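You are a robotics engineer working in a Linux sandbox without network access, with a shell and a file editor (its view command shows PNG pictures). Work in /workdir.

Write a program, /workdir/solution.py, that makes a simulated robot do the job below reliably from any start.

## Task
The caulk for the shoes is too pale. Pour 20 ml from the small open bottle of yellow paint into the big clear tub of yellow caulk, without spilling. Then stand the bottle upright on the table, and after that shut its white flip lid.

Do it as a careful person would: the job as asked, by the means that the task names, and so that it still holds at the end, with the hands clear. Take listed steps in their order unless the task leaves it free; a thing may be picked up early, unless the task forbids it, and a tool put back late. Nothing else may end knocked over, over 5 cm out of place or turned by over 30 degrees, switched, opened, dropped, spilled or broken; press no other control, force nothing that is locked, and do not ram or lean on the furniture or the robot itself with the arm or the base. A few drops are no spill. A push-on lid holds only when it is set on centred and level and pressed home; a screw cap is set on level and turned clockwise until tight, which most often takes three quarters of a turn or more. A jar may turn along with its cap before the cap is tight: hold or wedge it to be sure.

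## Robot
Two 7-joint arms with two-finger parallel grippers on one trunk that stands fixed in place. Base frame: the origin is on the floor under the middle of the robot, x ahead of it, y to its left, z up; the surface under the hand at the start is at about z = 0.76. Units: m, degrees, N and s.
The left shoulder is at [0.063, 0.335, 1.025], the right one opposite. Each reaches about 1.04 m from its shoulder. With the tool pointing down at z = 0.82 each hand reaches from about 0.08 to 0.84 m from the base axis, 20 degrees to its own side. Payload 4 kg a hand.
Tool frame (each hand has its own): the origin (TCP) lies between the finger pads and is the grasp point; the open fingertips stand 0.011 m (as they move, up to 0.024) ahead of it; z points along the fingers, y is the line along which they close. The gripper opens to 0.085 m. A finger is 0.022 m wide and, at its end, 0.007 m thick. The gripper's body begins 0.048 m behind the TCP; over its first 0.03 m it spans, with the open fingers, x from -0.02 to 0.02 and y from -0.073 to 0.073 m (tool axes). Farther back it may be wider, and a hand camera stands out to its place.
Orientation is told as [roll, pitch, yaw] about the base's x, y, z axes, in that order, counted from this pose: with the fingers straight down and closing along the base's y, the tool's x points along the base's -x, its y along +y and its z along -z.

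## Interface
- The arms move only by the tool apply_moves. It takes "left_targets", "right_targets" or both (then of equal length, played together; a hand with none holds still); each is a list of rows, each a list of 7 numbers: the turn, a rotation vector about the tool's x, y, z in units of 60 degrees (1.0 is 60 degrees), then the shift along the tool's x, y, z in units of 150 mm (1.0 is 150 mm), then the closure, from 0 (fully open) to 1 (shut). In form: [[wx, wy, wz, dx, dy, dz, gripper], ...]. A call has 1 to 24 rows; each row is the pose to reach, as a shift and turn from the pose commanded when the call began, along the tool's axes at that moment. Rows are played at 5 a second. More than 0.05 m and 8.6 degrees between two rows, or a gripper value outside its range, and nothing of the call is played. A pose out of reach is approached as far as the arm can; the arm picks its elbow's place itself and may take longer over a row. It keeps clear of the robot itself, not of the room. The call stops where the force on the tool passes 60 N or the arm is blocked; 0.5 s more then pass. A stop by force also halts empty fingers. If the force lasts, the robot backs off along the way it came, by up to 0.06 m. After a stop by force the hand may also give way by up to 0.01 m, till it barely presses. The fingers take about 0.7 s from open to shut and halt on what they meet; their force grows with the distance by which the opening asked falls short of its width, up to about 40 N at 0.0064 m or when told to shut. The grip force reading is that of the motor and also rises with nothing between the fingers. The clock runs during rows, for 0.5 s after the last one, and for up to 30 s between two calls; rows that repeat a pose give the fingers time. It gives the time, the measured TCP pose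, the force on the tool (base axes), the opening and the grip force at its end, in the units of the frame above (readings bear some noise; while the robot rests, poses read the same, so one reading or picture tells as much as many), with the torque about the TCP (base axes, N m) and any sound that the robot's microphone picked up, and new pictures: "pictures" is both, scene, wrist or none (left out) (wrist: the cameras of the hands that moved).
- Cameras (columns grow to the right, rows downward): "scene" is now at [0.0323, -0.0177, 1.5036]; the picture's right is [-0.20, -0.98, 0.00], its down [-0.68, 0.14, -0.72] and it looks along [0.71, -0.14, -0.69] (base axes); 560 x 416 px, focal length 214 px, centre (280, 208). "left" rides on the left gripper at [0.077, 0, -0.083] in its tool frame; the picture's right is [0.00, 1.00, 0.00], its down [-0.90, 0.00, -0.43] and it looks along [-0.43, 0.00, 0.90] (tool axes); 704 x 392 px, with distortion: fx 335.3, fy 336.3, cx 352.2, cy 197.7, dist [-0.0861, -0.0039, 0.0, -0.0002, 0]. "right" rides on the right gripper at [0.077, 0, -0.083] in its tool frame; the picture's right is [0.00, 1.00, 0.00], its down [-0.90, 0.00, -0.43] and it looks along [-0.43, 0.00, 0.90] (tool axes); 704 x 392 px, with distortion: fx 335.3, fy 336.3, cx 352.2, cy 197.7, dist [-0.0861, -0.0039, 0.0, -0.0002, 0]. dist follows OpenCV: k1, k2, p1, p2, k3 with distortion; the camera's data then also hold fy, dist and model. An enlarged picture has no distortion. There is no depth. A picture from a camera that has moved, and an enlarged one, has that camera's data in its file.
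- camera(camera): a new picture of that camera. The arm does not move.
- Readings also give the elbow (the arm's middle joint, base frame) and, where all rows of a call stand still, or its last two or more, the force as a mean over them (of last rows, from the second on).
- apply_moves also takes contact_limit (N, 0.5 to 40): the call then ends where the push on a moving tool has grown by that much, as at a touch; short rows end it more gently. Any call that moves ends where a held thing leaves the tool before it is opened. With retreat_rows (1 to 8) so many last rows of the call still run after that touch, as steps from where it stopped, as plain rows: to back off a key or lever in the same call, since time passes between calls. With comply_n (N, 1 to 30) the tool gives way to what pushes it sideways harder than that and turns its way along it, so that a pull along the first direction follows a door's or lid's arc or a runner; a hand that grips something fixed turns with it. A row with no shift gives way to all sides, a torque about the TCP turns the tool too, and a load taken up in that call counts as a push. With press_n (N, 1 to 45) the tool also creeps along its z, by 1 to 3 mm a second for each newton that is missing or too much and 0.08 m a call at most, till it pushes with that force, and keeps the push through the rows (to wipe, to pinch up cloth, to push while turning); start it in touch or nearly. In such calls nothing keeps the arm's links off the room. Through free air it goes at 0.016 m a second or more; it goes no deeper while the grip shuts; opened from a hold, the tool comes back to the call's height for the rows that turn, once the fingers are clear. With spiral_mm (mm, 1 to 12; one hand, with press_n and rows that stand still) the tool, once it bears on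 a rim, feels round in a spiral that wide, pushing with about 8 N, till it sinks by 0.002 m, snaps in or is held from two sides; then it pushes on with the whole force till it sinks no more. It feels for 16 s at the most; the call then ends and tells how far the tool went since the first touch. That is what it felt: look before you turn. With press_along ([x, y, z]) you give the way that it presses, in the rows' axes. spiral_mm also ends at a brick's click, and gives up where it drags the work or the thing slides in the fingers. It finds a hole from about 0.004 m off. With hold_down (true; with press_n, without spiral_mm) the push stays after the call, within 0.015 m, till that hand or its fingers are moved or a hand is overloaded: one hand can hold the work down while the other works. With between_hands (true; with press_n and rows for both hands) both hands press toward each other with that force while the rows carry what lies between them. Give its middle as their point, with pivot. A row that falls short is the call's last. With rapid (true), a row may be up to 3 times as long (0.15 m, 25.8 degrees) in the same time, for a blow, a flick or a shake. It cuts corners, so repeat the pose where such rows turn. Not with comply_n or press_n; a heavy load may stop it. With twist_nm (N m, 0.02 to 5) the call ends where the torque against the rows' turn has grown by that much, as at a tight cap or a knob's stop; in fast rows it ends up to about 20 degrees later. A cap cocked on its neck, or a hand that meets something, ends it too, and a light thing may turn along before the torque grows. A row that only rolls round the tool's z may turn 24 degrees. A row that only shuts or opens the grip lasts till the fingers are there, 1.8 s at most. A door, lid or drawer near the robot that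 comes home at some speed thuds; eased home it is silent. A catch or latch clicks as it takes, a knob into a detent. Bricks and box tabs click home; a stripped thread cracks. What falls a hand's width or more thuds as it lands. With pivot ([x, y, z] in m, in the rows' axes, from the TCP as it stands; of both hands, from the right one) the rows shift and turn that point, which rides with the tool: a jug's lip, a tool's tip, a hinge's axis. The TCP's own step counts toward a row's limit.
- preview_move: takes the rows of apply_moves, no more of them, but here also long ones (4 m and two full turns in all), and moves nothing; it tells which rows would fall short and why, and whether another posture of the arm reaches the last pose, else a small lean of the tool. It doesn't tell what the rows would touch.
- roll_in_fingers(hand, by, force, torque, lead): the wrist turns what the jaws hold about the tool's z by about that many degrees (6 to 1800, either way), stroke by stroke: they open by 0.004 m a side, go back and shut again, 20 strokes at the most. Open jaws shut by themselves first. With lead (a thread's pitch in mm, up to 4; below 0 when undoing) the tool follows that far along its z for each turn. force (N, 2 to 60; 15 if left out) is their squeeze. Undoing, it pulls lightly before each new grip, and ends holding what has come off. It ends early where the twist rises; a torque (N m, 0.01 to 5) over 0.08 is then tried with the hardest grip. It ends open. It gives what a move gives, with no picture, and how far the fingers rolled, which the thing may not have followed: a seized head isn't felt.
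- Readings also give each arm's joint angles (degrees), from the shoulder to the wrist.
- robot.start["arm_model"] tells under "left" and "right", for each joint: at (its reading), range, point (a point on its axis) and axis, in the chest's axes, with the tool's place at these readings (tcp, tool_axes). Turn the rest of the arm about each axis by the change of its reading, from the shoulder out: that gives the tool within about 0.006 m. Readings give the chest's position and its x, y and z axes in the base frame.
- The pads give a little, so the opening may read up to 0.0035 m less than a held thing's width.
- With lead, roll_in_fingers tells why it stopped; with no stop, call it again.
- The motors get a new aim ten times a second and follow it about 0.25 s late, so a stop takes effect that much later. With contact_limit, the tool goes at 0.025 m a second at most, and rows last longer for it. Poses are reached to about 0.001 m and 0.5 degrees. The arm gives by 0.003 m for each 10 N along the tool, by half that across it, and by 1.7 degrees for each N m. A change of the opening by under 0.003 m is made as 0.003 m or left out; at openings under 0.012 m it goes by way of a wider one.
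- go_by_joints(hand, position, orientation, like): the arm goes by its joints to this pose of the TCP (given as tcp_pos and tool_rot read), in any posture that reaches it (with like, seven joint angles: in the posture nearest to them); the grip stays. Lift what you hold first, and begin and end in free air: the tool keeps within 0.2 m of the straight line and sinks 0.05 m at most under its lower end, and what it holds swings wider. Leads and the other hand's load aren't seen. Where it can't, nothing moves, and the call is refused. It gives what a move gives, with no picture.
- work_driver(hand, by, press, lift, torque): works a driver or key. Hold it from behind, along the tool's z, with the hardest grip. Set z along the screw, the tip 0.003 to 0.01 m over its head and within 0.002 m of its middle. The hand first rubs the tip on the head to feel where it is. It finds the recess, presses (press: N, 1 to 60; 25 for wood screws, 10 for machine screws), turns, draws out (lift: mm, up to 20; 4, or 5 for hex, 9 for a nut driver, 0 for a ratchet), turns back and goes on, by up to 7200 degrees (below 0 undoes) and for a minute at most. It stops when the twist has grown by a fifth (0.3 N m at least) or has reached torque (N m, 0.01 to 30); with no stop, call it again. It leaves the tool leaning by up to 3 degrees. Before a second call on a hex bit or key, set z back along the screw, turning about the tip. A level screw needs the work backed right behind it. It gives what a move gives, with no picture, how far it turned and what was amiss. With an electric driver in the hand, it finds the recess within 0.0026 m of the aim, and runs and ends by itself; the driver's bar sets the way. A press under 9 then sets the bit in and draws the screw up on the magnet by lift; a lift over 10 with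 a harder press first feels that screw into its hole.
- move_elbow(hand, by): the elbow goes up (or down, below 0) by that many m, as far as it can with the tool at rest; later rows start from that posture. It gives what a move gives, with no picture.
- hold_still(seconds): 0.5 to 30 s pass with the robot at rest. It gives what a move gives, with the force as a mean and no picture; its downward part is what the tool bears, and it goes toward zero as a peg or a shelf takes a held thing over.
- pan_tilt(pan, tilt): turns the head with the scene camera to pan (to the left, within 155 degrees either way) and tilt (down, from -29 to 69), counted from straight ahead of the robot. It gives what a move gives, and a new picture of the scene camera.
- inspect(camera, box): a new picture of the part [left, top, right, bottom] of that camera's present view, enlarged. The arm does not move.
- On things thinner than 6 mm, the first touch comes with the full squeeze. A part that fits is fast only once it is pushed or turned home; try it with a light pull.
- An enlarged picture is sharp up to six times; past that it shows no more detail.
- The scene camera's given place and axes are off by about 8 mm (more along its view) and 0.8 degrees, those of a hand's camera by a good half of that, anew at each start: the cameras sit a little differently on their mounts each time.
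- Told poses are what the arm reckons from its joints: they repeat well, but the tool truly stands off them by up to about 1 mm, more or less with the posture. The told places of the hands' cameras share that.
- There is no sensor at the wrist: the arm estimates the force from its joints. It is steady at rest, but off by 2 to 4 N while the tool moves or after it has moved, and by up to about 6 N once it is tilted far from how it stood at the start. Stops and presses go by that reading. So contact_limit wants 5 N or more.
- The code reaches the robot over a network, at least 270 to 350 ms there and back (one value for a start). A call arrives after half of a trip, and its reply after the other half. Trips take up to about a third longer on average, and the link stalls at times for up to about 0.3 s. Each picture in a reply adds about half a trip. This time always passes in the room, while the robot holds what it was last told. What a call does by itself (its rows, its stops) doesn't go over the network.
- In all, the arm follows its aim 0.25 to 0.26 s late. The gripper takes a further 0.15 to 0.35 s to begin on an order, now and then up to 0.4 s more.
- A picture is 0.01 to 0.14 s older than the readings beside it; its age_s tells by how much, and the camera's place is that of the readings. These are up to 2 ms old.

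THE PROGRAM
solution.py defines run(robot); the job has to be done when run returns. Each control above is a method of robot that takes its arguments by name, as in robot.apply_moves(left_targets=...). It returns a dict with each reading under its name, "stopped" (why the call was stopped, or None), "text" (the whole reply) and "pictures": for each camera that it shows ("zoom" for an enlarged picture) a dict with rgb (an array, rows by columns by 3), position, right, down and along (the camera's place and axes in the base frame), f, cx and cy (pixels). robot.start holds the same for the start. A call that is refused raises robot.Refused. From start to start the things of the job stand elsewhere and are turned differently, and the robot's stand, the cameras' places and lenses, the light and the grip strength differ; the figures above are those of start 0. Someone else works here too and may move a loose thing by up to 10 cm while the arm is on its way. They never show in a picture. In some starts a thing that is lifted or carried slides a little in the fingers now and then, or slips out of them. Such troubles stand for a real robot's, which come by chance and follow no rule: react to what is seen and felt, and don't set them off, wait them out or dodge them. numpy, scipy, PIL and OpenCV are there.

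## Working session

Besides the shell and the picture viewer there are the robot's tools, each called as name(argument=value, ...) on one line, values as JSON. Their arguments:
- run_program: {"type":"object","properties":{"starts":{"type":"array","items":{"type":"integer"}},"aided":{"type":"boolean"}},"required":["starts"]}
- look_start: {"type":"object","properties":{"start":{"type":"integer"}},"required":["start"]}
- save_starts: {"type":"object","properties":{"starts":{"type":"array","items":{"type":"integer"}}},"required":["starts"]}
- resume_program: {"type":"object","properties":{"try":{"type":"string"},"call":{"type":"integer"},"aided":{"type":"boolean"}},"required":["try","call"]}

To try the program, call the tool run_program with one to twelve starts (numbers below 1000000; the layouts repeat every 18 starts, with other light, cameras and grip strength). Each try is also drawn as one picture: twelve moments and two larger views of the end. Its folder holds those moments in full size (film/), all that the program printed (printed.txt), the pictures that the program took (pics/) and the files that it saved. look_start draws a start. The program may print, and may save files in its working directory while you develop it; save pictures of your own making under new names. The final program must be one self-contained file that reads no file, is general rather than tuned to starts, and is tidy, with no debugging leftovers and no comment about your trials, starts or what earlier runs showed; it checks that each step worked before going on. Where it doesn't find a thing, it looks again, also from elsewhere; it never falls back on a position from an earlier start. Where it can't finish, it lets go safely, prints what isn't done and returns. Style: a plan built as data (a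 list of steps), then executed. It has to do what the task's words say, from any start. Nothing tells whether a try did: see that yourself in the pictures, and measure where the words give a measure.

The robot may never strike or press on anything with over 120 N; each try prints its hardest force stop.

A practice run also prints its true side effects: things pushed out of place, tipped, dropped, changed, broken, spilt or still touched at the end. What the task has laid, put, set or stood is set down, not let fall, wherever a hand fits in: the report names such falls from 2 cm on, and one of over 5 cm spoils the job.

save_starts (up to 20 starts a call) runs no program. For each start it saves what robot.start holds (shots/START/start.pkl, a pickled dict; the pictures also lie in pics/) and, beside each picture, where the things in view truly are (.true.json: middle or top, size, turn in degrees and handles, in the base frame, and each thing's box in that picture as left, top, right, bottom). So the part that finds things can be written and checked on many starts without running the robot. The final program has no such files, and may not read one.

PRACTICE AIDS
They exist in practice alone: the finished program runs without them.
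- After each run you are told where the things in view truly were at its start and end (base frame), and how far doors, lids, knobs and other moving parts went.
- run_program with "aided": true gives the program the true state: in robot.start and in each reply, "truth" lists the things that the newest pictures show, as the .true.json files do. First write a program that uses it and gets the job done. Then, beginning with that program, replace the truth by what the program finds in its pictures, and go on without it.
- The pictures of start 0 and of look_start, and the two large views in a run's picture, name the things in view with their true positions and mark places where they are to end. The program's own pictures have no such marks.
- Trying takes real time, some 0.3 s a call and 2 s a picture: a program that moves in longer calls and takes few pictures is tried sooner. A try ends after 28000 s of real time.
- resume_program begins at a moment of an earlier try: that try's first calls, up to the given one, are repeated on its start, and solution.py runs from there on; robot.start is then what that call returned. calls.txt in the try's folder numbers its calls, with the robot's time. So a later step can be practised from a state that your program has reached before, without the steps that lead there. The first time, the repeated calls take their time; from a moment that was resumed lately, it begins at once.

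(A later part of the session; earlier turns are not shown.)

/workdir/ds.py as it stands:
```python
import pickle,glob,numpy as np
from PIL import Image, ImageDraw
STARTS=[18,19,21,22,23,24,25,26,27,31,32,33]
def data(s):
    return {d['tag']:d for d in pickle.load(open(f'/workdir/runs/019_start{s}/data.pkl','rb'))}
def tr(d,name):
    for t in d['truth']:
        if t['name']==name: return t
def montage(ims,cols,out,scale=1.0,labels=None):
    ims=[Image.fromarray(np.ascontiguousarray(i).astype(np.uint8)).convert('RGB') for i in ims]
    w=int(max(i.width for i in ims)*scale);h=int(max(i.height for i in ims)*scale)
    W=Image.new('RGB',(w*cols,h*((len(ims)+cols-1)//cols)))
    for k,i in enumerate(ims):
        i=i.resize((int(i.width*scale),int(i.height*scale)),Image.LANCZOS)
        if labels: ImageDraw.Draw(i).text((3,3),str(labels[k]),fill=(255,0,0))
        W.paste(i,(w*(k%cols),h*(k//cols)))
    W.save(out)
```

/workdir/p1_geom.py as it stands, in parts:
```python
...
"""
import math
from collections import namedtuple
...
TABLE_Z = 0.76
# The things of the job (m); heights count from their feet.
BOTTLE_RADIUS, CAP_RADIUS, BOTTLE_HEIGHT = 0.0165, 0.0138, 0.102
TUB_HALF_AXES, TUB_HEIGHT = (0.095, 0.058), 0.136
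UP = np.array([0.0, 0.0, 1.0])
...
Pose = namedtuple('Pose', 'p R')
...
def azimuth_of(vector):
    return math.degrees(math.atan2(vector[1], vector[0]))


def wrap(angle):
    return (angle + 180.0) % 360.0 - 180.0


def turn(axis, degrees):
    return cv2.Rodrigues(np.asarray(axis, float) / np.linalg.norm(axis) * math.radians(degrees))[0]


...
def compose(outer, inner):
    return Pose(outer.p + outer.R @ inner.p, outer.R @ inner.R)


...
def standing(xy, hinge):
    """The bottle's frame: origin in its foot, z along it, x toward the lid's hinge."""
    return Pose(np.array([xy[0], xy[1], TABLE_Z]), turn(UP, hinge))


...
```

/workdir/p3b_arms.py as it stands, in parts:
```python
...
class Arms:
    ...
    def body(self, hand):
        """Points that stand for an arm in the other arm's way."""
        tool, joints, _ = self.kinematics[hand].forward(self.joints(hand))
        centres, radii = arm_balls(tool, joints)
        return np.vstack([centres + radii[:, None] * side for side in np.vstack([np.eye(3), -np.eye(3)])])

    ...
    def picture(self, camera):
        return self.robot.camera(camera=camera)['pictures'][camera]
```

View /workdir/pics/m1.png

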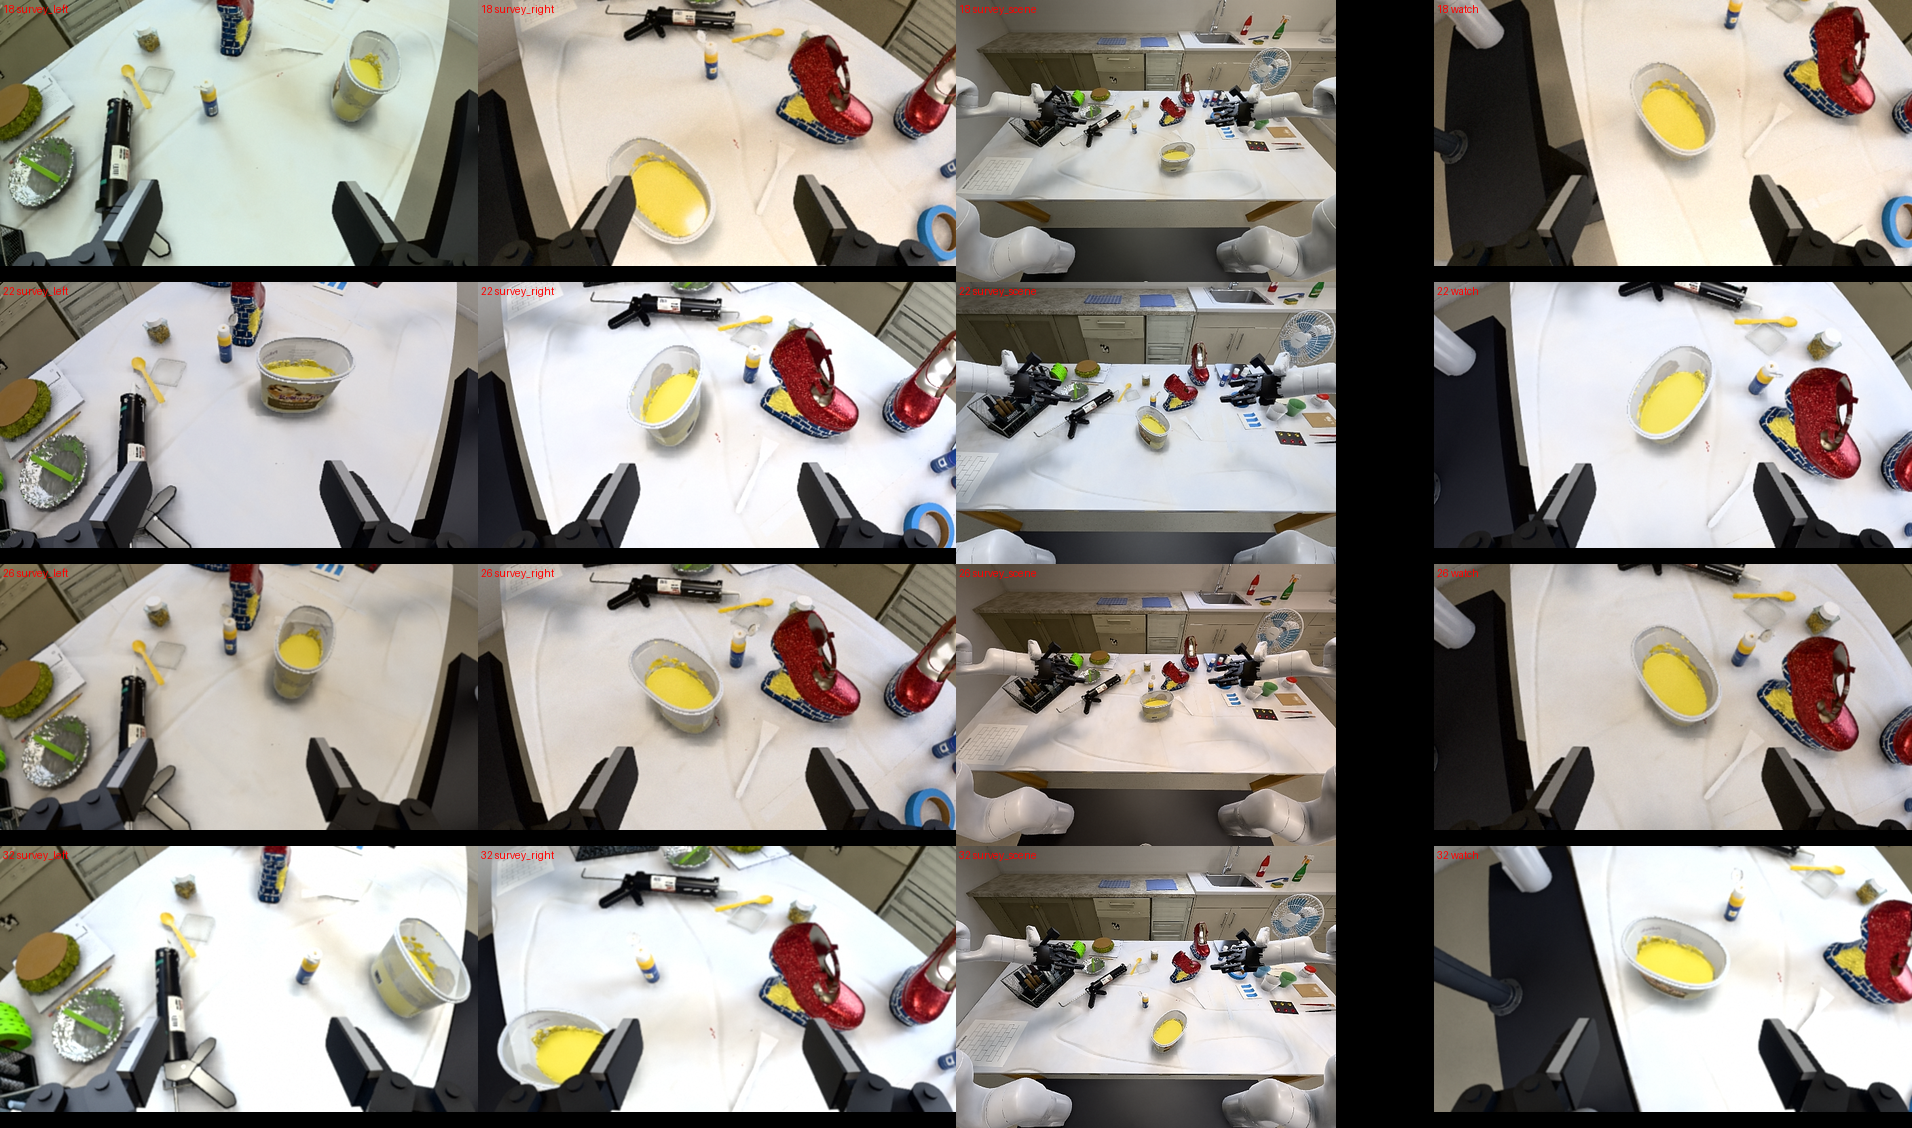

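View /workdir/pics/m2.png

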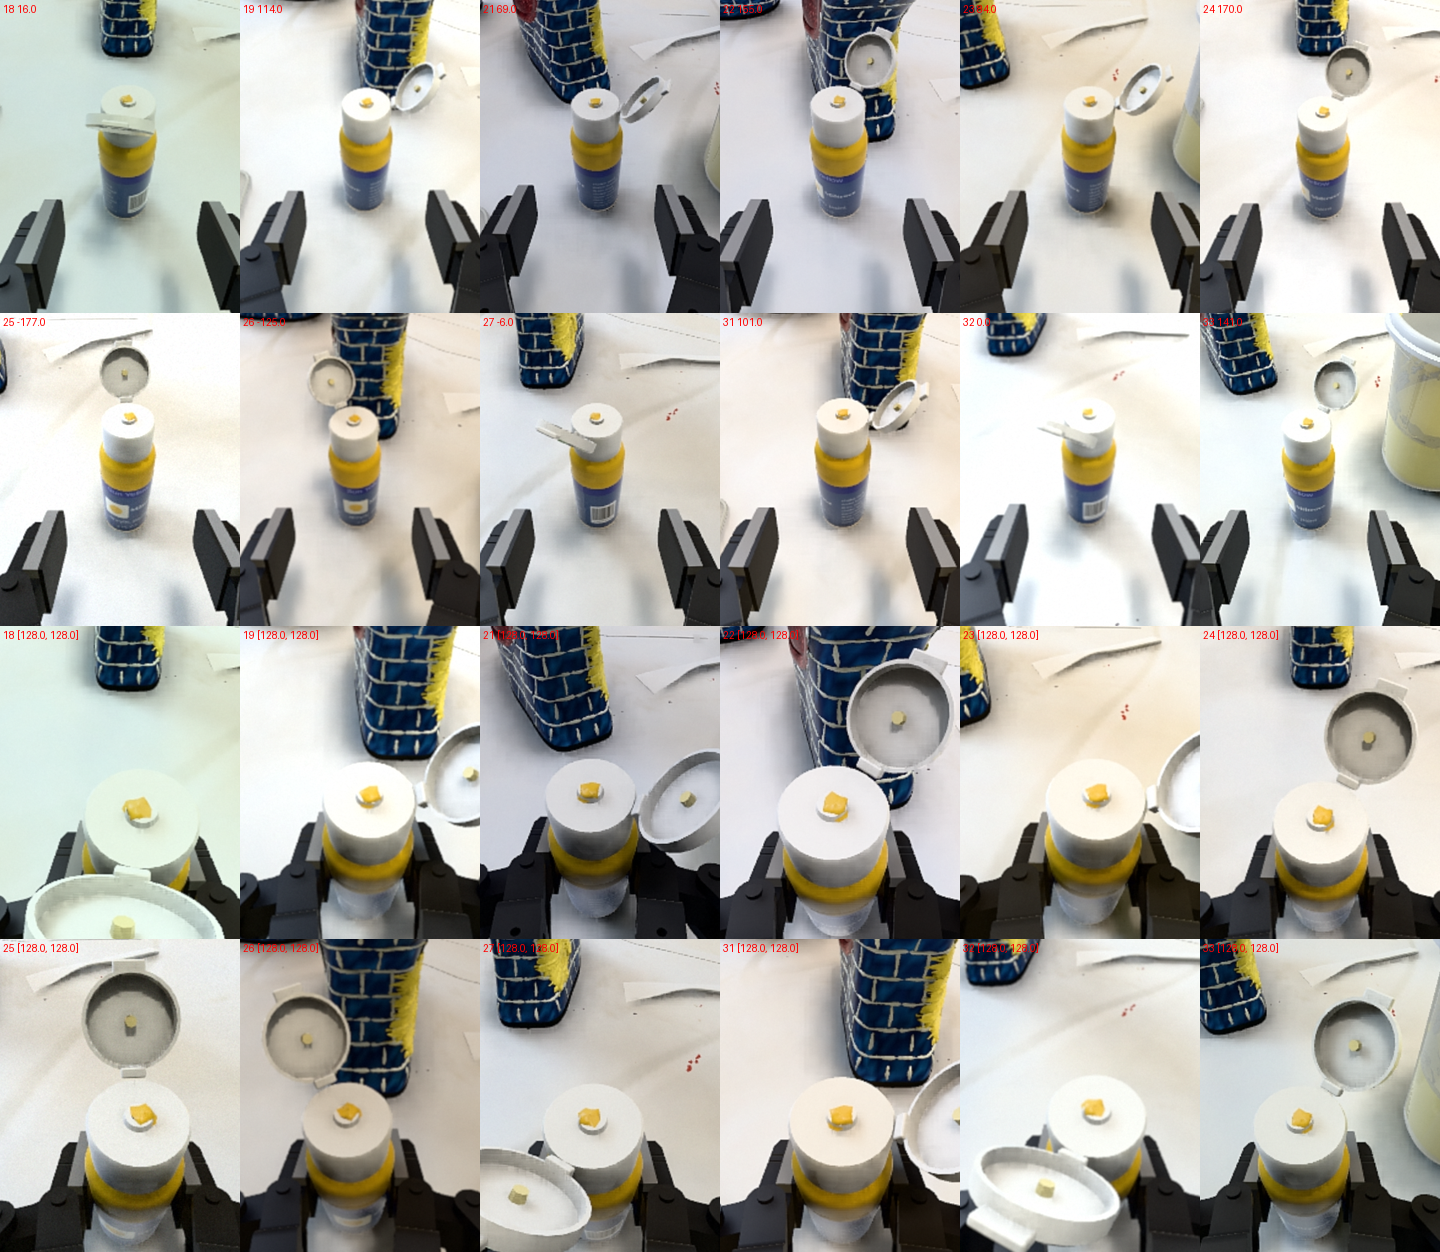

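```bash
cd /workdir; cat > t6.py <<'EOF'
from ds import *
exec(open('p1_geom.py').read())
def project(pic,P):
    d=np.atleast_2d(P)-pic['position']; z=d@pic['along']; x,y=d@pic['right']/z,d@pic['down']/z
    g=1+pic['dist'][0]*(x*x+y*y) if 'dist' in pic else 1
    return np.column_stack([pic['cx']+pic['f']*x*g,pic['cy']+pic['f']*y*g])
def white(rgb):
    px=rgb[::4,::4].reshape(-1,3).astype(float)
    lo=px.min(1); pale=px[(lo>0.7*px.max(1))&(lo>np.percentile(lo,55))]
    return np.median(pale,0)
for s in STARTS:
    D=data(s); out=[]
    for tag,what in (('ready','label'),('ready','band'),('survey_right','label'),('survey_right','band'),('survey_scene','band'),('watch','caulk'),('survey_scene','caulk')):
        d=D[tag]; pic=d['pic']; w=white(pic['rgb']); im=cv2.GaussianBlur(pic['rgb'].astype(np.float32),(0,0),0.8)/w
        if what=='caulk':
            c=tr(d,'ice cream tub')['centre']; P=np.array([c[0],c[1],0.83]); P[:2]-=0.01*(pic['position']-P)[:2]/np.linalg.norm((pic['position']-P)[:2])
        else:
            t=tr(d,'paint bottle')
            if not t: continue
            P=np.array([*t['centre'][:2],0.76+{'label':0.04,'band':0.07}[what]]); v=(pic['position']-P)*[1,1,0]; P+=0.0165*v/np.linalg.norm(v)
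        u,v=project(pic,P)[0].round().astype(int)
        win=im[v-6:v+7,u-6:u+7].reshape(-1,3); r,g,b=win.T
        k=np.argmax((b-np.maximum(r,g))/b) if what=='label' else np.argmax((np.minimum(r,g)-b)/r)
        out.append(what[0]+' '+' '.join('%.2f'%x for x in win[k]))
    print(s,white(D['ready']['pic']['rgb']),' | '.join(out))
EOF
python3 t6.py
```

```text
18 [210. 225. 215.] l 0.20 0.28 0.39 | b 0.56 0.46 0.11 | l 0.19 0.22 0.45 | b 0.89 0.70 0.15 | b 1.03 0.85 0.34 | c 1.01 0.94 0.40 | c 1.14 1.07 0.39
19 [247. 249. 246.] l 0.26 0.31 0.42 | b 0.69 0.55 0.13 | l 0.18 0.21 0.40 | b 0.75 0.59 0.11 | b 0.88 0.70 0.17 | c 1.04 0.96 0.42 | c 1.11 1.03 0.43
21 [195. 196. 202.] l 0.19 0.25 0.35 | b 0.61 0.48 0.11 | l 0.13 0.22 0.36 | b 0.81 0.64 0.10 | b 0.72 0.61 0.41 | c 1.04 0.97 0.33 | c 1.09 1.00 0.30
22 [221. 219. 224.] l 0.25 0.31 0.44 | b 0.64 0.51 0.12 | l 0.16 0.19 0.42 | b 0.81 0.65 0.14 | b 0.93 0.75 0.23 | c 1.04 0.97 0.45 | c 0.88 0.80 0.28
23 [234. 231. 224.] l 0.26 0.30 0.40 | b 0.64 0.51 0.12 | l 0.26 0.34 0.51 | b 0.84 0.66 0.08 | b 0.79 0.66 0.37 | c 1.02 0.94 0.39 | c 1.16 1.07 0.37
24 [254. 253. 247.] l 0.23 0.28 0.40 | b 0.67 0.52 0.07 | l 0.21 0.30 0.52 | b 0.87 0.71 0.13 | b 1.01 0.83 0.28 | c 1.08 1.00 0.38 | c 1.19 1.11 0.44
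25 [254. 254. 254.] l 0.24 0.30 0.40 | b 0.53 0.43 0.09 | l 0.20 0.22 0.46 | b 0.84 0.65 0.12 | b 0.88 0.71 0.18 | c 1.05 0.96 0.33 | c 1.07 1.02 0.34
26 [233. 224. 214.] l 0.38 0.41 0.46 | b 0.72 0.57 0.10 | l 0.14 0.17 0.40 | b 0.80 0.65 0.09 | b 0.96 0.77 0.22 | c 1.06 0.98 0.35 | c 1.14 1.05 0.31
27 [227. 227. 226.] l 0.24 0.29 0.40 | b 0.63 0.50 0.10 | l 0.25 0.30 0.39 | b 0.90 0.71 0.15 | b 0.95 0.76 0.24 | c 1.02 0.94 0.32 | c 1.04 0.97 0.29
31 [248. 240. 231.] l 0.28 0.33 0.43 | b 0.68 0.55 0.12 | l 0.19 0.25 0.44 | b 0.72 0.58 0.09 | b 0.97 0.80 0.32 | c 1.01 0.94 0.38 | c 1.03 0.94 0.29
32 [255. 255. 255.] l 0.21 0.28 0.41 | b 0.64 0.53 0.15 | l 0.23 0.28 0.51 | b 0.91 0.71 0.17 | b 0.89 0.72 0.25 | c 1.01 0.96 0.37 | c 1.06 0.99 0.33
33 [243. 248. 245.] l 0.25 0.31 0.42 | b 0.59 0.47 0.11 | l 0.21 0.29 0.45 | b 0.82 0.64 0.12 | b 0.83 0.67 0.19 | c 1.01 0.96 0.38 | c 1.05 0.97 0.33
```

```bash
cd /workdir; cat > p2_vision.py <<'EOF'
# ---------------------------------------------------------------- seeing

# The bottle's parts as rings (radius, height), in the order in which they hide each other from above.
LABEL = [(BOTTLE_RADIUS, 0.002), (BOTTLE_RADIUS, 0.058)]
BAND = [(BOTTLE_RADIUS, 0.058), (BOTTLE_RADIUS, 0.077), (CAP_RADIUS, 0.083)]
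CAP = [(CAP_RADIUS, 0.083), (CAP_RADIUS, BOTTLE_HEIGHT)]
NOZZLE = [(0.0025, BOTTLE_HEIGHT + 0.003)]
LID_OPEN, LID_DEPTH, HINGE_RADIUS = 128, 0.006, 0.0145
CAULK = (0.083, 0.047, 0.07)
WORK_AREA = ((0.22, 1.06), (-0.46, 0.56))
VOXEL = 0.015


def ramp(value, low, high):
    return np.clip((value - low) / (high - low), 0, 1)


def ring(half_length, half_width, height, count=32):
    angles = np.linspace(0, 2 * math.pi, count, endpoint=False)
    return np.column_stack([half_length * np.cos(angles), half_width * np.sin(angles), np.full(count, height)])


def rings(part):
    return np.vstack([ring(radius, radius, height) for radius, height in part])


def placed(frame, points):
    return points @ frame.R.T + frame.p


def table_grid(step):
    """Points of the table's plane over the work area, as rows by columns by 3."""
    x, y = np.meshgrid(*(np.arange(low, high, step) for low, high in WORK_AREA), indexing='ij')
    return np.dstack([x, y, np.full_like(x, TABLE_Z)])


def disc(radius):
    return cv2.getStructuringElement(cv2.MORPH_ELLIPSE, (2 * round(radius) + 1,) * 2)


class View:
    """A picture with its camera, and how well each pixel fits each colour, balanced on the white table."""

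    def __init__(self, picture):
        self.camera, self.position = picture, picture['position']
        rgb = cv2.GaussianBlur(picture['rgb'].astype(np.float32), (0, 0), 0.7)
        pixels = rgb[::4, ::4].reshape(-1, 3)
        least = pixels.min(axis=1)
        whiteness = least * (least > 0.7 * pixels.max(axis=1))
        white = np.median(pixels[whiteness >= np.percentile(whiteness, 60)], axis=0)
        red, green, blue = cv2.split(rgb / np.maximum(white, 1))
        most, least = np.maximum(np.maximum(red, green), blue), np.minimum(np.minimum(red, green), blue)
        yellowness = (np.minimum(red, green) - blue) / (np.minimum(red, green) + 0.1)
        greenish = ramp(green / (red + 1e-3), 0.84, 0.90)
        self.grey = (red + green + blue) / 3
        self.yellow = ramp(yellowness, 0.12, 0.42)
        self.orange = self.yellow * (1 - greenish) * ramp(green / (red + 1e-3), 0.55, 0.65)
        self.lemon = ramp(yellowness, 0.25, 0.5) * greenish * ramp(green, 0.55, 0.75)
        self.blue = ramp((blue - (red + green) / 2) / (blue + 0.1), 0.08, 0.2)
        self.dark = (1 - ramp(most, 0.25, 0.35)) * (1 - self.blue) * (1 - self.yellow)
        self.pale = ((least > 0.5) & (least > 0.78 * most)).astype(np.float32)

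    def project(self, points):
        camera = self.camera
        rays = (points - self.position) @ np.array([camera['right'], camera['down'], camera['along']]).T
        flat = rays[..., :2] / np.maximum(rays[..., 2:], 1e-3)
        square = np.minimum((flat ** 2).sum(axis=-1, keepdims=True), 2.5)
        k1, k2 = camera.get('dist', (0, 0))[:2]
        focal = [camera['f'], camera.get('fy', camera['f'])]
        return flat * (1 + k1 * square + k2 * square ** 2) * focal + [camera['cx'] - 0.5, camera['cy'] - 0.5]

    def sample(self, image, points):
        """An image's values where points appear in it; 0 outside of it."""
        where = np.clip(self.project(points), -9, 9999).astype(np.float32)
        values = cv2.remap(image, where.reshape(-1, where.shape[-2], 2), None, cv2.INTER_LINEAR)
        return values.reshape(where.shape[:-1])

    def fill(self, canvas, points, value, corner=(0, 0), zoom=1):
        """Paints the outline of a convex body."""
        where = (np.clip(self.project(points), -999, 1999) - corner + 0.5) * zoom - 0.5
        cv2.fillConvexPoly(canvas, cv2.convexHull(np.round(where * 16).astype(np.int32)), value, shift=4)
        return canvas


class Window:
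    """The part of a view round some points, enlarged, with what each kind of surface gains at each pixel."""

    def __init__(self, view, points, gains):
        where = view.project(points)
        self.view = view
        self.corner = np.clip(where.min(axis=0), 0, np.array(view.grey.shape[::-1]) - 2).astype(int)
        (left, top), (right, bottom) = self.corner, np.maximum(where.max(axis=0).astype(int), self.corner + 2)
        self.zoom = int(np.clip(250 / np.ptp(where, axis=0).max(), 1, 4))
        self.gains = [cv2.resize(gain[top:bottom, left:right], None, fx=self.zoom, fy=self.zoom) for gain in gains]

    def draw(self, bodies):
        """Each pixel's body, counted from 1; later bodies hide earlier ones."""
        canvas = np.zeros(self.gains[0].shape, np.uint8)
        for number, points in enumerate(bodies, 1):
            self.view.fill(canvas, points, number, self.corner, self.zoom)
        return canvas


def climb(merit, steps):
    """The arguments near zero at which `merit` is highest, searched with steps of the given sizes."""
    best = np.zeros(len(steps))
    for size in (1.0, 0.3):
        simplex = np.vstack([best, best + size * np.eye(len(steps))])
        best = minimize(lambda x: -merit(x * steps), best, method='Nelder-Mead',
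                        options=dict(initial_simplex=simplex, xatol=0.02, fatol=np.inf, maxfev=250)).x
    return best * steps


def bottle_signs(view, grid):
    """For each spot of the table, how much the view looks like the bottle standing there."""
    front = (view.position - grid) * [1, 1, 0]
    front *= BOTTLE_RADIUS / np.linalg.norm(front, axis=-1, keepdims=True)
    side = np.cross(UP, front)

    def mean(image, *offsets):
        return np.mean([view.sample(image, grid + offset) for offset in offsets], axis=0)

    label = mean(view.blue, *(0.8 * front + s * side + z * UP for s in (-0.6, 0, 0.6) for z in (0.015, 0.03, 0.048)))
    band = mean(view.orange, *(0.9 * front + s * side + z * UP for s in (-0.4, 0.4) for z in (0.066, 0.074)))
    cap = mean(view.pale, 0.8 * front + 0.095 * UP, 0.6 * front + BOTTLE_HEIGHT * UP)
    beside = [mean(np.maximum(view.blue, view.orange), *(s * side + z * UP for z in (0.02, 0.045, 0.07))) for s in (-1.7, 1.7)]
    return np.sqrt(label * band) * (0.5 + 0.5 * cap) * (1 - np.minimum(*beside))


def spot_bottle(views):
    """Roughly where the bottle stands, or None."""
    step = 0.004
    grid = table_grid(step)
    signs = [bottle_signs(view, grid) for view in views]
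    votes = sum(cv2.dilate(sign, disc(0.014 / step)) + 0.3 * sign for sign in signs)
    best = np.unravel_index(votes.argmax(), votes.shape)
    return grid[best] if votes[best] > 0.55 else None


def fit_bottle(view, guess, ways):
    """The bottle's frame that fits the view best, and the share of its band that is seen there.

    `ways` are the steps (shift, turn in degrees; base axes) by which it may differ from the guess.
    """
    parts = [rings(part) for part in (LABEL, BAND, CAP, NOZZLE)]
    seen = 1 - view.dark
    gains = [0.3 * seen * (2 * view.blue - 0.7), seen * (2 * view.orange - 1), 0 * seen, 4 * (2 * view.yellow - 1)]
    window = Window(view, placed(guess, rings([(0.035, -0.01), (0.03, 0.115)])), gains)
    middle = UP * 0.08

    def frame(amounts):
        change = amounts @ np.array(ways)
        axes = cv2.Rodrigues(np.radians(change[3:]))[0] @ guess.R
        return Pose(placed(guess, middle) + change[:3] - axes @ middle, axes)

    def canvas(bottle):
        return window.draw([placed(bottle, part) for part in parts])

    def merit(amounts):
        drawn = canvas(frame(amounts))
        return sum(gain[drawn == number].sum() for number, gain in enumerate(window.gains, 1))

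    bottle = frame(climb(merit, np.ones(len(ways))))
    band = window.gains[1][canvas(bottle) == 2]
    return bottle, (band > 0).sum() / max(1, (np.abs(band) > 0.1).sum())


def place_bottle(view, rough):
    """Just where the bottle stands, or None if the view does not show it there."""
    bottle, share = fit_bottle(view, standing(rough, 0), 0.004 * np.eye(6)[:3])
    return bottle.p if share > 0.5 and abs(bottle.p[2] - TABLE_Z) < 0.025 else None


def lid_frame(bottle, opening):
    """The lid's frame: origin in the middle of its rim, z toward its top."""
    hinge = Pose(np.array([HINGE_RADIUS, 0, BOTTLE_HEIGHT]), turn([0, 1, 0], opening))
    return compose(compose(bottle, hinge), Pose(np.array([-HINGE_RADIUS, 0, 0]), np.eye(3)))


def lid_signs(view, bottle, openings, hinges):
    """How much the view looks like the lid at each opening and each turn of the bottle about its axis."""
    grey = np.log(view.grey + 0.3)
    size = view.camera['f'] / np.linalg.norm(placed(bottle, UP * BOTTLE_HEIGHT) - view.position)
    grey = cv2.GaussianBlur(grey, (0, 0), 0.00035 * size)
    slopes = [cv2.Sobel(grey, cv2.CV_32F, *order) * 0.001 * size / 8 for order in ((1, 0), (0, 1))]
    pin = cv2.GaussianBlur(cv2.dilate(view.yellow * (1 - view.orange), disc(0.002 * size)), (0, 0), 0.001 * size)
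    signs = np.zeros((len(openings), len(hinges)))
    for (i, opening), (j, hinge) in itertools.product(enumerate(openings), enumerate(hinges)):
        lid = lid_frame(compose(bottle, Pose(np.zeros(3), turn(UP, hinge))), opening)
        rims = np.array([placed(lid, ring(CAP_RADIUS, CAP_RADIUS, height, 48)) for height in (0, LID_DEPTH)])
        where = view.project(rims)
        along = np.roll(where, 1, axis=1) - np.roll(where, -1, axis=1)
        along /= np.linalg.norm(along, axis=2, keepdims=True) + 1e-6
        dx, dy = (view.sample(slope, rims) for slope in slopes)
        across = np.abs(dx * along[..., 1] - dy * along[..., 0])
        lengthwise = np.abs(dx * along[..., 0] + dy * along[..., 1])
        signs[i, j] = np.mean((across - 1.5 * lengthwise) / (np.hypot(dx, dy) + 0.02))
        signs[i, j] += 0.15 * view.sample(pin, lid.p[None] + 0.001 * lid.R[:, 2])[0]
    return signs


def find_hinge(sightings):
    """The azimuth of the open lid's hinge from pairs of a view and the bottle's foot in it, with its merit."""
    hinges = np.arange(-180, 180, 4)
    signs = sum(lid_signs(view, Pose(foot, np.eye(3)), [LID_OPEN], hinges)[0] for view, foot in sightings)
    return hinges[signs.argmax()], signs


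def find_tub(views):
    """The tub's frame, with x along its long axis, from the caulk seen through its mouth; or None."""
    step = 0.008
    grid = table_grid(step)
    caulk = sum(cv2.GaussianBlur(view.sample(view.lemon, grid + UP * CAULK[2]), (0, 0), 0.03 / step) for view in views)
    rough = grid[np.unravel_index(caulk.argmax(), caulk.shape)]
    around = rough + rings([(0.13, 0.04), (0.13, TUB_HEIGHT)])
    windows = [Window(view, around, [(1 - view.dark) * (2 * view.lemon - 1)]) for view in views]

    def shown(x, y, yaw):
        tub = standing(rough + [x, y, 0], yaw)
        surface, mouth = placed(tub, ring(*CAULK)), placed(tub, ring(*TUB_HALF_AXES, TUB_HEIGHT))
        return [window.gains[0][(window.draw([surface]) & window.draw([mouth])) > 0] for window in windows]

    def merit(place):
        return sum(gains.sum() / window.gains[0].size for gains, window in zip(shown(*place), windows))

    first = np.array([0, 0, max(range(0, 180, 20), key=lambda yaw: merit([0, 0, yaw]))])
    x, y, yaw = first + climb(lambda change: merit(first + change), np.array([0.012, 0.012, 12]))
    share = max((gains > 0).mean() if gains.size else 0 for gains in shown(x, y, yaw))
    return standing(rough + [x, y, 0], yaw) if share > 0.7 else None
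EOF
sed -i 's/^import math$/import itertools\nimport math/' p1_geom.py
cat > t7.py <<'EOF'
from ds import *
import time
exec(open('p1_geom.py').read()); exec(open('p2_vision.py').read())
for s in STARTS:
    D=data(s); V={k:View(d['pic']) for k,d in D.items()}
    b=tr(D['ready'],'paint bottle'); B=np.array([*b['centre'][:2],0.76]); t=tr(D['watch'],'ice cream tub')
    t0=time.time()
    sv=[V[k] for k in ('survey_left','survey_right','survey_scene')]
    r=spot_bottle(sv); o=f'{s} rough {((r-B)*1000).round()[:2]}'
    T=find_tub(sv); o+=f" tub {((T.p[:2]-t['centre'][:2])*1000).round()} {wrap(2*(azimuth_of(T.R[:,0])-t['yaw']))/2:.0f}"
    T=find_tub([V['watch']]); o+=f" {((T.p[:2]-t['centre'][:2])*1000).round()} {wrap(2*(azimuth_of(T.R[:,0])-t['yaw']))/2:.0f}"
    S=[]
    for k in ('high','mid','mid_zoom','ready'):
        r=spot_bottle([V[k]])
        p=place_bottle(V[k],r) if r is not None else None
        o+=f' |{k} '+(str(((p-B)*1000).round(1)) if p is not None else f'None {r}')
        if p is not None:
            h,sg=find_hinge([(V[k],p)]); far=sg[np.abs(wrap(np.arange(-180,180,4)-h))>30].max()
            o+=f" h{wrap(h-b['yaw']-90):.0f} {sg.max():.2f}/{far:.2f}"
    print(o,'%.1fs'%(time.time()-t0))
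EOF
python3 t7.py
```

```text
18 rough [ 0. -2.] tub [0. 5.] -10 [2. 6.] -2 |high None None |mid [-3.4  0.7  1.3] h-170 0.04/0.04 |mid_zoom None None |ready [-2.9 -1.4  0.8] h18 0.05/0.02 0.7s
19 rough [ 8. -6.] tub [16. -5.] -1 [ 8. -0.] -2 |high None [0.964 0.052 0.76 ] |mid [  3.8 -14.6 -18.3] h68 0.11/0.09 |mid_zoom [  2.3 -11.5 -13.5] h0 0.20/0.19 |ready [  3.4 -13.  -12.9] h60 0.10/0.10 0.7s
21 rough [0. 4.] tub [9. 8.] 1 [-10.  11.] -6 |high [  77.6 -475.6    2.6] h133 0.01/-0.02 |mid [  2.9 -13.9 -15.8] h5 0.38/0.01 |mid_zoom [  2.7 -12.1 -13.6] h5 0.42/0.00 |ready [  3.3 -13.6 -12.4] h5 0.31/0.06 0.8s
22 rough [-1.  0.] tub [ 3. -2.] -8 [-2.  1.] -7 |high None None |mid [ 2.1 -2.1 -5.7] h3 0.26/0.15 |mid_zoom None None |ready [ 2.1 -1.1 -1.5] h3 0.22/0.01 0.7s
23 rough [0. 1.] tub [8. 3.] -5 [-1.  6.] -7 |high [ 161.5 -490.8    7.1] h-2 0.09/0.04 |mid [ -4.8 -10.3 -12.2] h2 0.15/0.04 |mid_zoom [-4.8 -7.7 -8.4] h2 0.22/0.01 |ready [ -4.7 -10.2  -8.1] h98 0.17/0.12 0.8s
24 rough [1. 1.] tub [ 9. -7.] -3 [-2.  7.] -2 |high [ 140.  -532.7    4.6] h-84 0.05/0.02 |mid [  2.6  -7.7 -18.7] h0 0.28/0.08 |mid_zoom None None |ready [  2.1  -6.4 -13.9] h0 0.26/0.02 0.7s
25 rough [0. 1.] tub [10.  0.] -3 [-2.  4.] -1 |high None None |mid [-3.8 -2.9 -6.7] h-1 0.45/0.00 |mid_zoom [-3.7 -1.  -4. ] h-1 0.66/-0.03 |ready [-4.1 -3.7 -5. ] h3 0.28/-0.02 0.7s
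26 rough [15. -7.] tub [7. 2.] -6 [4. 2.] -3 |high [  77.7 -429.8   15.4] h-153 0.06/0.03 |mid [  8.6  -8.7 -16.1] h-1 0.27/0.06 |mid_zoom [  7.5  -7.  -13.9] h-1 0.52/0.05 |ready [  8.2  -8.  -13.3] h-5 0.27/0.06 0.8s
27 rough [5. 4.] tub [613. 538.] 78 [ 5. 13.] -5 |high None None |mid [ 3.9  0.4 -2.9] h0 0.15/0.01 |mid_zoom None None |ready [ 5.  -4.1 -7.3] h0 0.25/0.00 0.6s
31 rough [ 0. -2.] tub [0. 2.] 4 [5. 5.] -1 |high None [0.98 0.1  0.76] |mid [ 2.4 -7.  -9.8] h1 0.16/0.11 |mid_zoom None None |ready [ 2.3 -5.8 -5. ] h5 0.16/0.05 0.7s
32 rough [-2. -5.] tub [ 1. -6.] -3 [4. 6.] -3 |high None None |mid [  0.7 -12.2 -11.4] h2 0.11/0.03 |mid_zoom [-0.7 -9.5 -7.5] h2 0.33/0.02 |ready [ -0.  -11.1  -7.9] h-2 0.11/0.01 0.7s
33 rough [7. 5.] tub [9. 4.] -2 [-7.  5.] 0 |high None None |mid [  8.4  -9.  -16.4] h1 0.14/0.04 |mid_zoom None None |ready [  8.3  -9.2 -14.2] h1 0.15/0.06 0.7s
```

```bash
cd /workdir; cat > t8.py <<'EOF'
from ds import *
exec(open('p1_geom.py').read()); exec(open('p2_vision.py').read())
def overlay(v,bottle,hinge=None,zoom=4,opening=LID_OPEN):
    pts=placed(bottle,rings([(0.03,-0.005),(0.045,0.12)])); w=v.project(pts)
    l,t=np.maximum(w.min(0),0).astype(int); r,b=w.max(0).astype(int)
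    zoom=600/(min(b,392)-t)
    im=cv2.resize(v.camera['rgb'][t:b,l:r],None,fx=zoom,fy=zoom,interpolation=cv2.INTER_CUBIC)
    def poly(P,c): cv2.polylines(im,[np.round(((v.project(P)-[l,t]+0.5)*zoom-0.5)*16).astype(np.int32)],True,c,1,cv2.LINE_AA,4)
    for part in (LABEL,BAND,CAP,NOZZLE):
        for rr,h in part: poly(placed(bottle,ring(rr,rr,h)),(255,0,0))
    if hinge is not None:
        lid=lid_frame(compose(bottle,Pose(np.zeros(3),turn(UP,hinge))),opening)
        for h in (0,LID_DEPTH): poly(placed(lid,ring(CAP_RADIUS,CAP_RADIUS,h)),(0,160,0))
    return im
if __name__=='__main__':
  ims=[]
  for s,k in ((25,'mid_zoom'),(21,'mid_zoom'),(19,'mid_zoom'),(23,'ready'),(25,'shut'),(19,'shut'),(27,'shut'),(18,'mid')):
    D=data(s); v=View(D[k]['pic']); b=tr(D[k],'paint bottle'); B=np.array([*b['centre'][:2],0.76])
    p=place_bottle(v,B)
    print(s,k,p is not None and (p-B).round(4))
    ims.append(overlay(v,Pose(p if p is not None else B,np.eye(3)),b['yaw']+90))
  montage(ims,4,'pics/m1.png',0.85)
EOF
python3 t8.py
```

```text
25 mid_zoom [-0.0038 -0.0012 -0.0044]
21 mid_zoom [ 0.0027 -0.0121 -0.0135]
19 mid_zoom [ 0.0024 -0.0117 -0.0138]
23 ready [-0.0047 -0.0102 -0.0083]
25 shut [-0.005   0.0009 -0.0008]
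19 shut [ 0.0007 -0.0078 -0.0091]
27 shut False
18 mid [-0.0033  0.0005  0.001 ]
```

View /workdir/pics/m1.png

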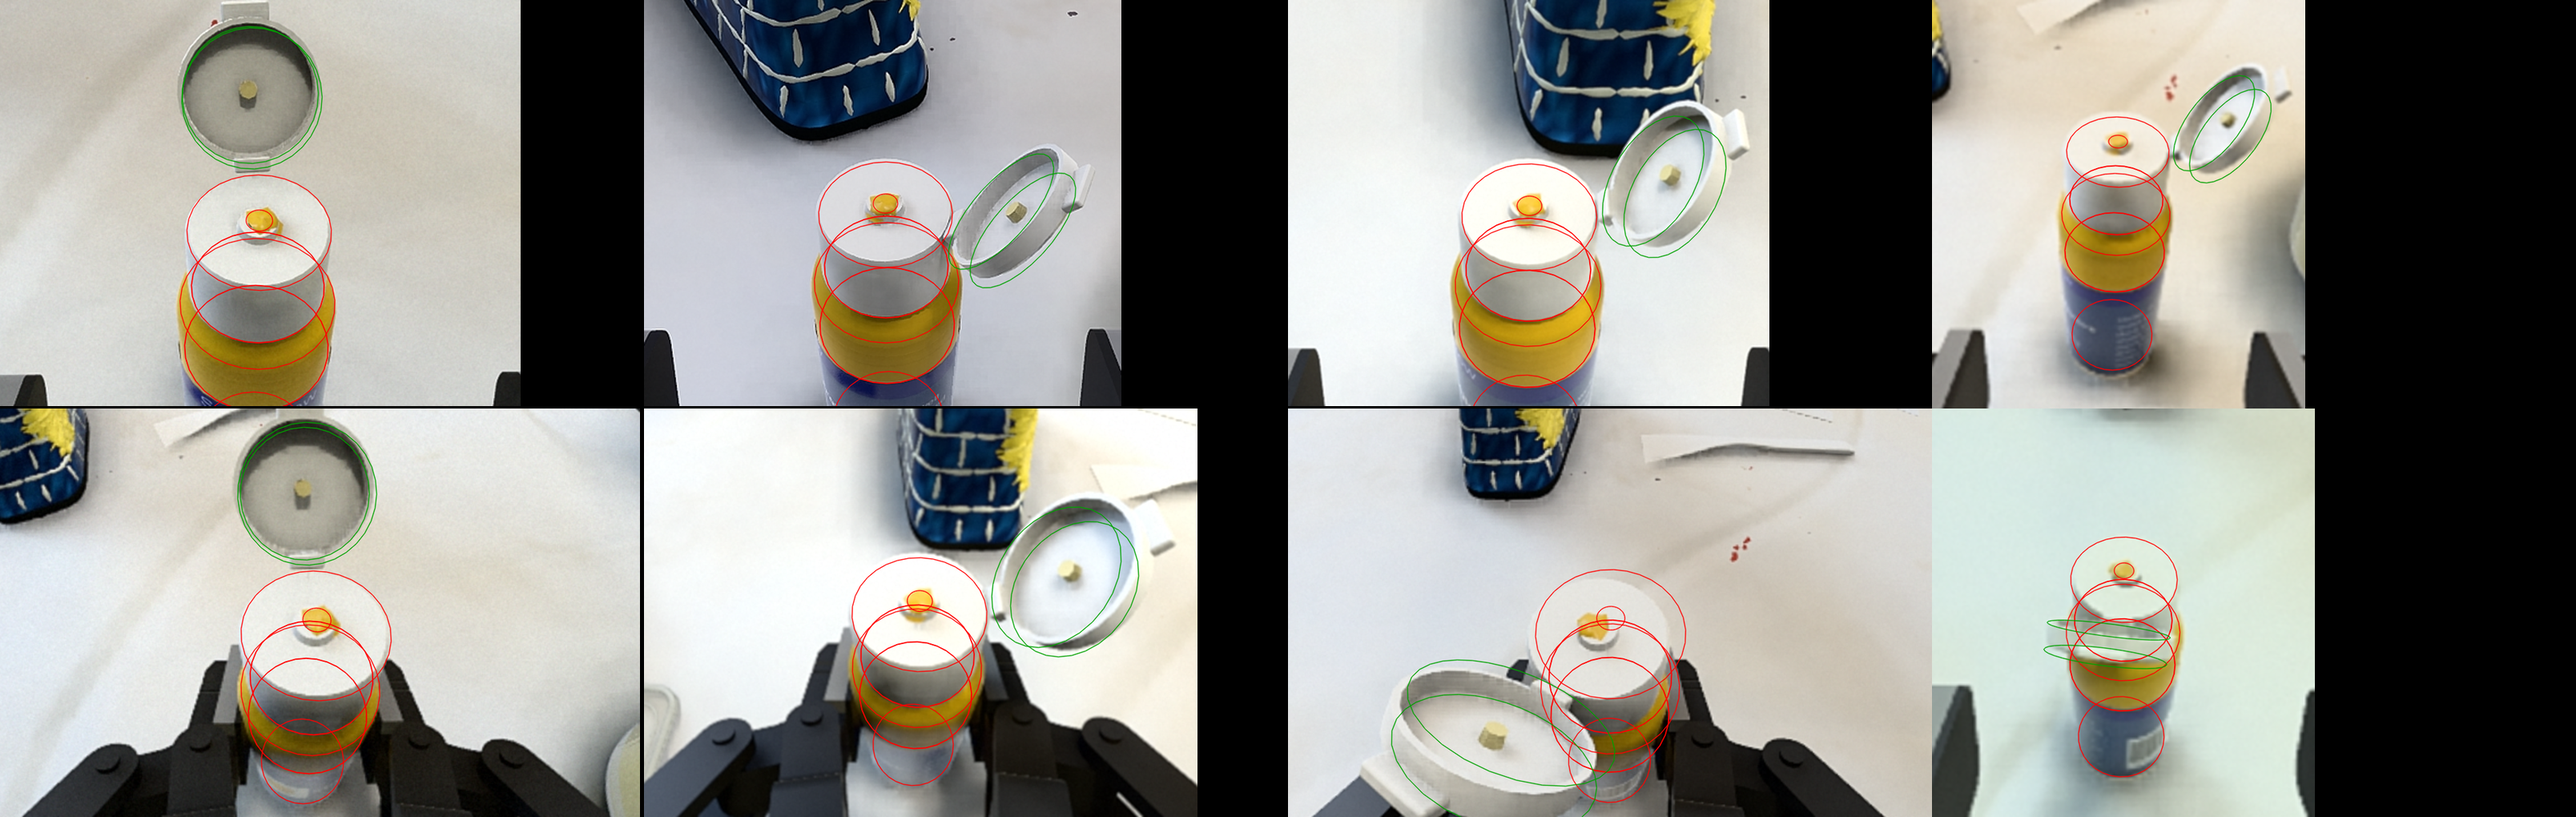

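```bash
cd /workdir; cat > t9.py <<'EOF'
from ds import *
exec(open('p1_geom.py').read()); exec(open('p2_vision.py').read())
items=[]
for s in (19,21,22,23,24,25,26,31,33):
    D=data(s); b=tr(D['ready'],'paint bottle'); B=np.array([*b['centre'][:2],0.76]); W=[]
    for k in ('mid','mid_zoom','ready','at'):
        v=View(D[k]['pic']); seen=1-v.dark
        gains=[0.3*seen*(2*v.blue-0.7),seen*(2*v.orange-1),0*seen,4*(2*v.yellow-1)]
        w=Window(v,B+rings([(0.035,-0.01),(0.03,0.115)]),gains)
        size=v.camera['f']/np.linalg.norm(B+UP*0.08-v.position)*w.zoom
        W.append((w,1/size**2*1e6))
    items.append([s,B,W,np.zeros(3)])
dims=np.array([0.002,0.058,0.077,0.083,0.0138,0.105,0.0025,0.0165,0.0138])
def parts(d):
    return [rings([(d[7],d[0]),(d[7],d[1])]),rings([(d[7],d[1]),(d[7],d[2]),(d[8],d[3])]),rings([(d[4],d[3]),(d[4],d[5]-0.003)]),rings([(d[6],d[5])])]
def merit(it,off,P):
    t=0
    for w,k in it[2]:
        dr=w.draw([p+it[1]+off for p in P]); t+=k*sum(g[dr==n].sum() for n,g in enumerate(w.gains,1))
    return t
for rnd in range(7):
    P=parts(dims)
    for it in items: it[3]=it[3]+climb(lambda c:merit(it,it[3]+c,P),np.full(3,0.002))
    dims=dims+climb(lambda c:sum(merit(it,it[3],parts(dims+c)) for it in items),np.full(9,0.001))
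    off=np.array([it[3] for it in items]); print(dims.round(4),off.mean(0).round(4),off.std(0).round(4),sum(merit(it,it[3],parts(dims)) for it in items))
print((off*1000).round(1))
EOF
time python3 t9.py
```

```text
[0.0034 0.0597 0.0778 0.0859 0.0151 0.1041 0.0026 0.0162 0.0115] [ 0.0015 -0.005  -0.0076] [0.004  0.0039 0.0045] 14262.685769803064
[0.0045 0.0591 0.078  0.0861 0.015  0.104  0.0026 0.0158 0.012 ] [ 0.0012 -0.0036 -0.0055] [0.0039 0.0039 0.0045] 14702.30030568019
[0.0051 0.0594 0.0778 0.0862 0.015  0.104  0.0026 0.0158 0.0124] [ 0.001  -0.003  -0.0047] [0.0039 0.0037 0.0043] 14831.578023935659
[0.0054 0.0595 0.0781 0.0862 0.0149 0.104  0.0026 0.0157 0.0129] [ 0.001  -0.0028 -0.0045] [0.0038 0.0036 0.0042] 14877.641619242688
[0.0055 0.0595 0.0781 0.0862 0.0149 0.104  0.0026 0.0157 0.013 ] [ 0.001  -0.0027 -0.0044] [0.0038 0.0036 0.0042] 14891.373553842664
[0.0055 0.0595 0.0781 0.0862 0.0149 0.104  0.0026 0.0157 0.013 ] [ 0.001  -0.0027 -0.0043] [0.0038 0.0036 0.0042] 14897.156183821464
[0.0055 0.0595 0.0781 0.0862 0.0149 0.104  0.0026 0.0157 0.013 ] [ 0.001  -0.0027 -0.0043] [0.0038 0.0036 0.0042] 14899.253659136124
[[ 0.7 -7.5 -7.1]
 [ 2.9 -8.2 -7.5]
 [ 0.8  3.5  3. ]
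 [-4.6 -3.9 -2.6]
 [-0.3 -1.3 -8. ]
 [-4.1  0.9 -0.6]
 [ 5.7 -3.4 -7.7]
 [-0.4 -0.4  0.7]
 [ 7.8 -3.9 -8.9]]
real	0m35.063s
user	0m34.891s
sys	0m0.355s
```

```bash
cd /workdir; python3 - <<'EOF'
s=open('p2_vision.py').read()
a=s.index('LABEL = '); b=s.index('CAULK = ')
s=s[:a]+'''LABEL = [(BOTTLE_RADIUS, 0.003), (BOTTLE_RADIUS, 0.057)]
BAND = [(BOTTLE_RADIUS, 0.057), (BOTTLE_RADIUS, 0.0755), (0.013, 0.0837)]
CAP = [(CAP_RADIUS, 0.0837), (CAP_RADIUS, 0.0985)]
NOZZLE = [(0.0026, 0.1015)]
LID_OPEN, LID_DEPTH, HINGE = 128, 0.006, (0.0155, 0, 0.102)
'''+s[b:]
s=s.replace('''    hinge = Pose(np.array([HINGE_RADIUS, 0, BOTTLE_HEIGHT]), turn([0, 1, 0], opening))
    return compose(compose(bottle, hinge), Pose(np.array([-HINGE_RADIUS, 0, 0]), np.eye(3)))''','''    hinge = Pose(np.array(HINGE), turn([0, 1, 0], opening))
    return compose(compose(bottle, hinge), Pose(np.array([-HINGE[0], 0, 0]), np.eye(3)))''')
open('p2_vision.py','w').write(s)
s=open('p1_geom.py').read()
s=s.replace('0.0165, 0.0138, 0.102','0.0158, 0.0148, 0.102')
open('p1_geom.py','w').write(s)
EOF
cat > t10.py <<'EOF'
from ds import *
exec(open('p1_geom.py').read()); exec(open('p2_vision.py').read())
# pin triangulation in the bottle's frame
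A=[];y=[];rows=[]
for s in STARTS:
    D=data(s); b=tr(D['ready'],'paint bottle'); B=np.array([*b['centre'][:2],0.76])
    for k in ('mid_zoom','ready','at'):
        v=View(D[k]['pic']); p=place_bottle(v,B)
        if p is None: continue
        ray=p+UP*0.08-v.position; q=p+ray*(0.76-p[2])/ray[2]
        rows.append(np.r_[(p-B)*1000,(q-B)[:2]*1000])
        bo=standing(p,b['yaw']+90); bo=Pose(p,bo.R); lid=lid_frame(bo,128)
        u=v.project(lid.p[None])[0]; size=v.camera['f']/np.linalg.norm(lid.p-v.position)
        m=v.yellow.copy(); yy,xx=np.mgrid[:m.shape[0],:m.shape[1]]; m[np.hypot(xx-u[0],yy-u[1])>0.007*size]=0; m[m<0.3]=0
        if m.sum()<3 or m.sum()>(0.005*size)**2: continue
        c=np.array([(m*xx).sum(),(m*yy).sum()])/m.sum()
        J=np.array([(v.project(lid.p[None]+0.001*bo.R[:,i])[0]-u)/size*1000 for i in (0,2)]).T
        A.append(J); y.append((c-u)/size*1000)
A=np.vstack(A);y=np.concatenate(y); x=np.linalg.lstsq(A,y,rcond=None)[0]; print('pin offset mm (out,up)',x,(A@x-y).std(),len(y), lid_frame(standing([0,0],0),128).p)
rows=np.array(rows); print(rows.mean(0).round(1),rows.std(0).round(1))
EOF
python3 t10.py; sed -i "s/for s,k in .*/for s,k in ((25,'mid_zoom'),(21,'mid_zoom'),(19,'mid_zoom'),(32,'mid_zoom')):/; s/montage(ims,4,'pics\/m1.png',0.85)/montage(ims,2,'pics\/m1.png',0.9)/" t8.py; python3 t8.py
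```

```text
pin offset mm (out,up) [ 0.83834278 -3.32788605] 1.5161883508630039 60 [0.02504275 0.         0.87421417]
[ 0.5 -1.9 -0.4  0.4 -1.8] [3.8 4.  4.8 3.5 2.5]
25 mid_zoom [-0.0037  0.0032  0.0045]
21 mid_zoom [ 0.0027 -0.0072 -0.0041]
19 mid_zoom [ 0.0003 -0.0069 -0.0039]
32 mid_zoom [-0.0025 -0.0044  0.0026]
```

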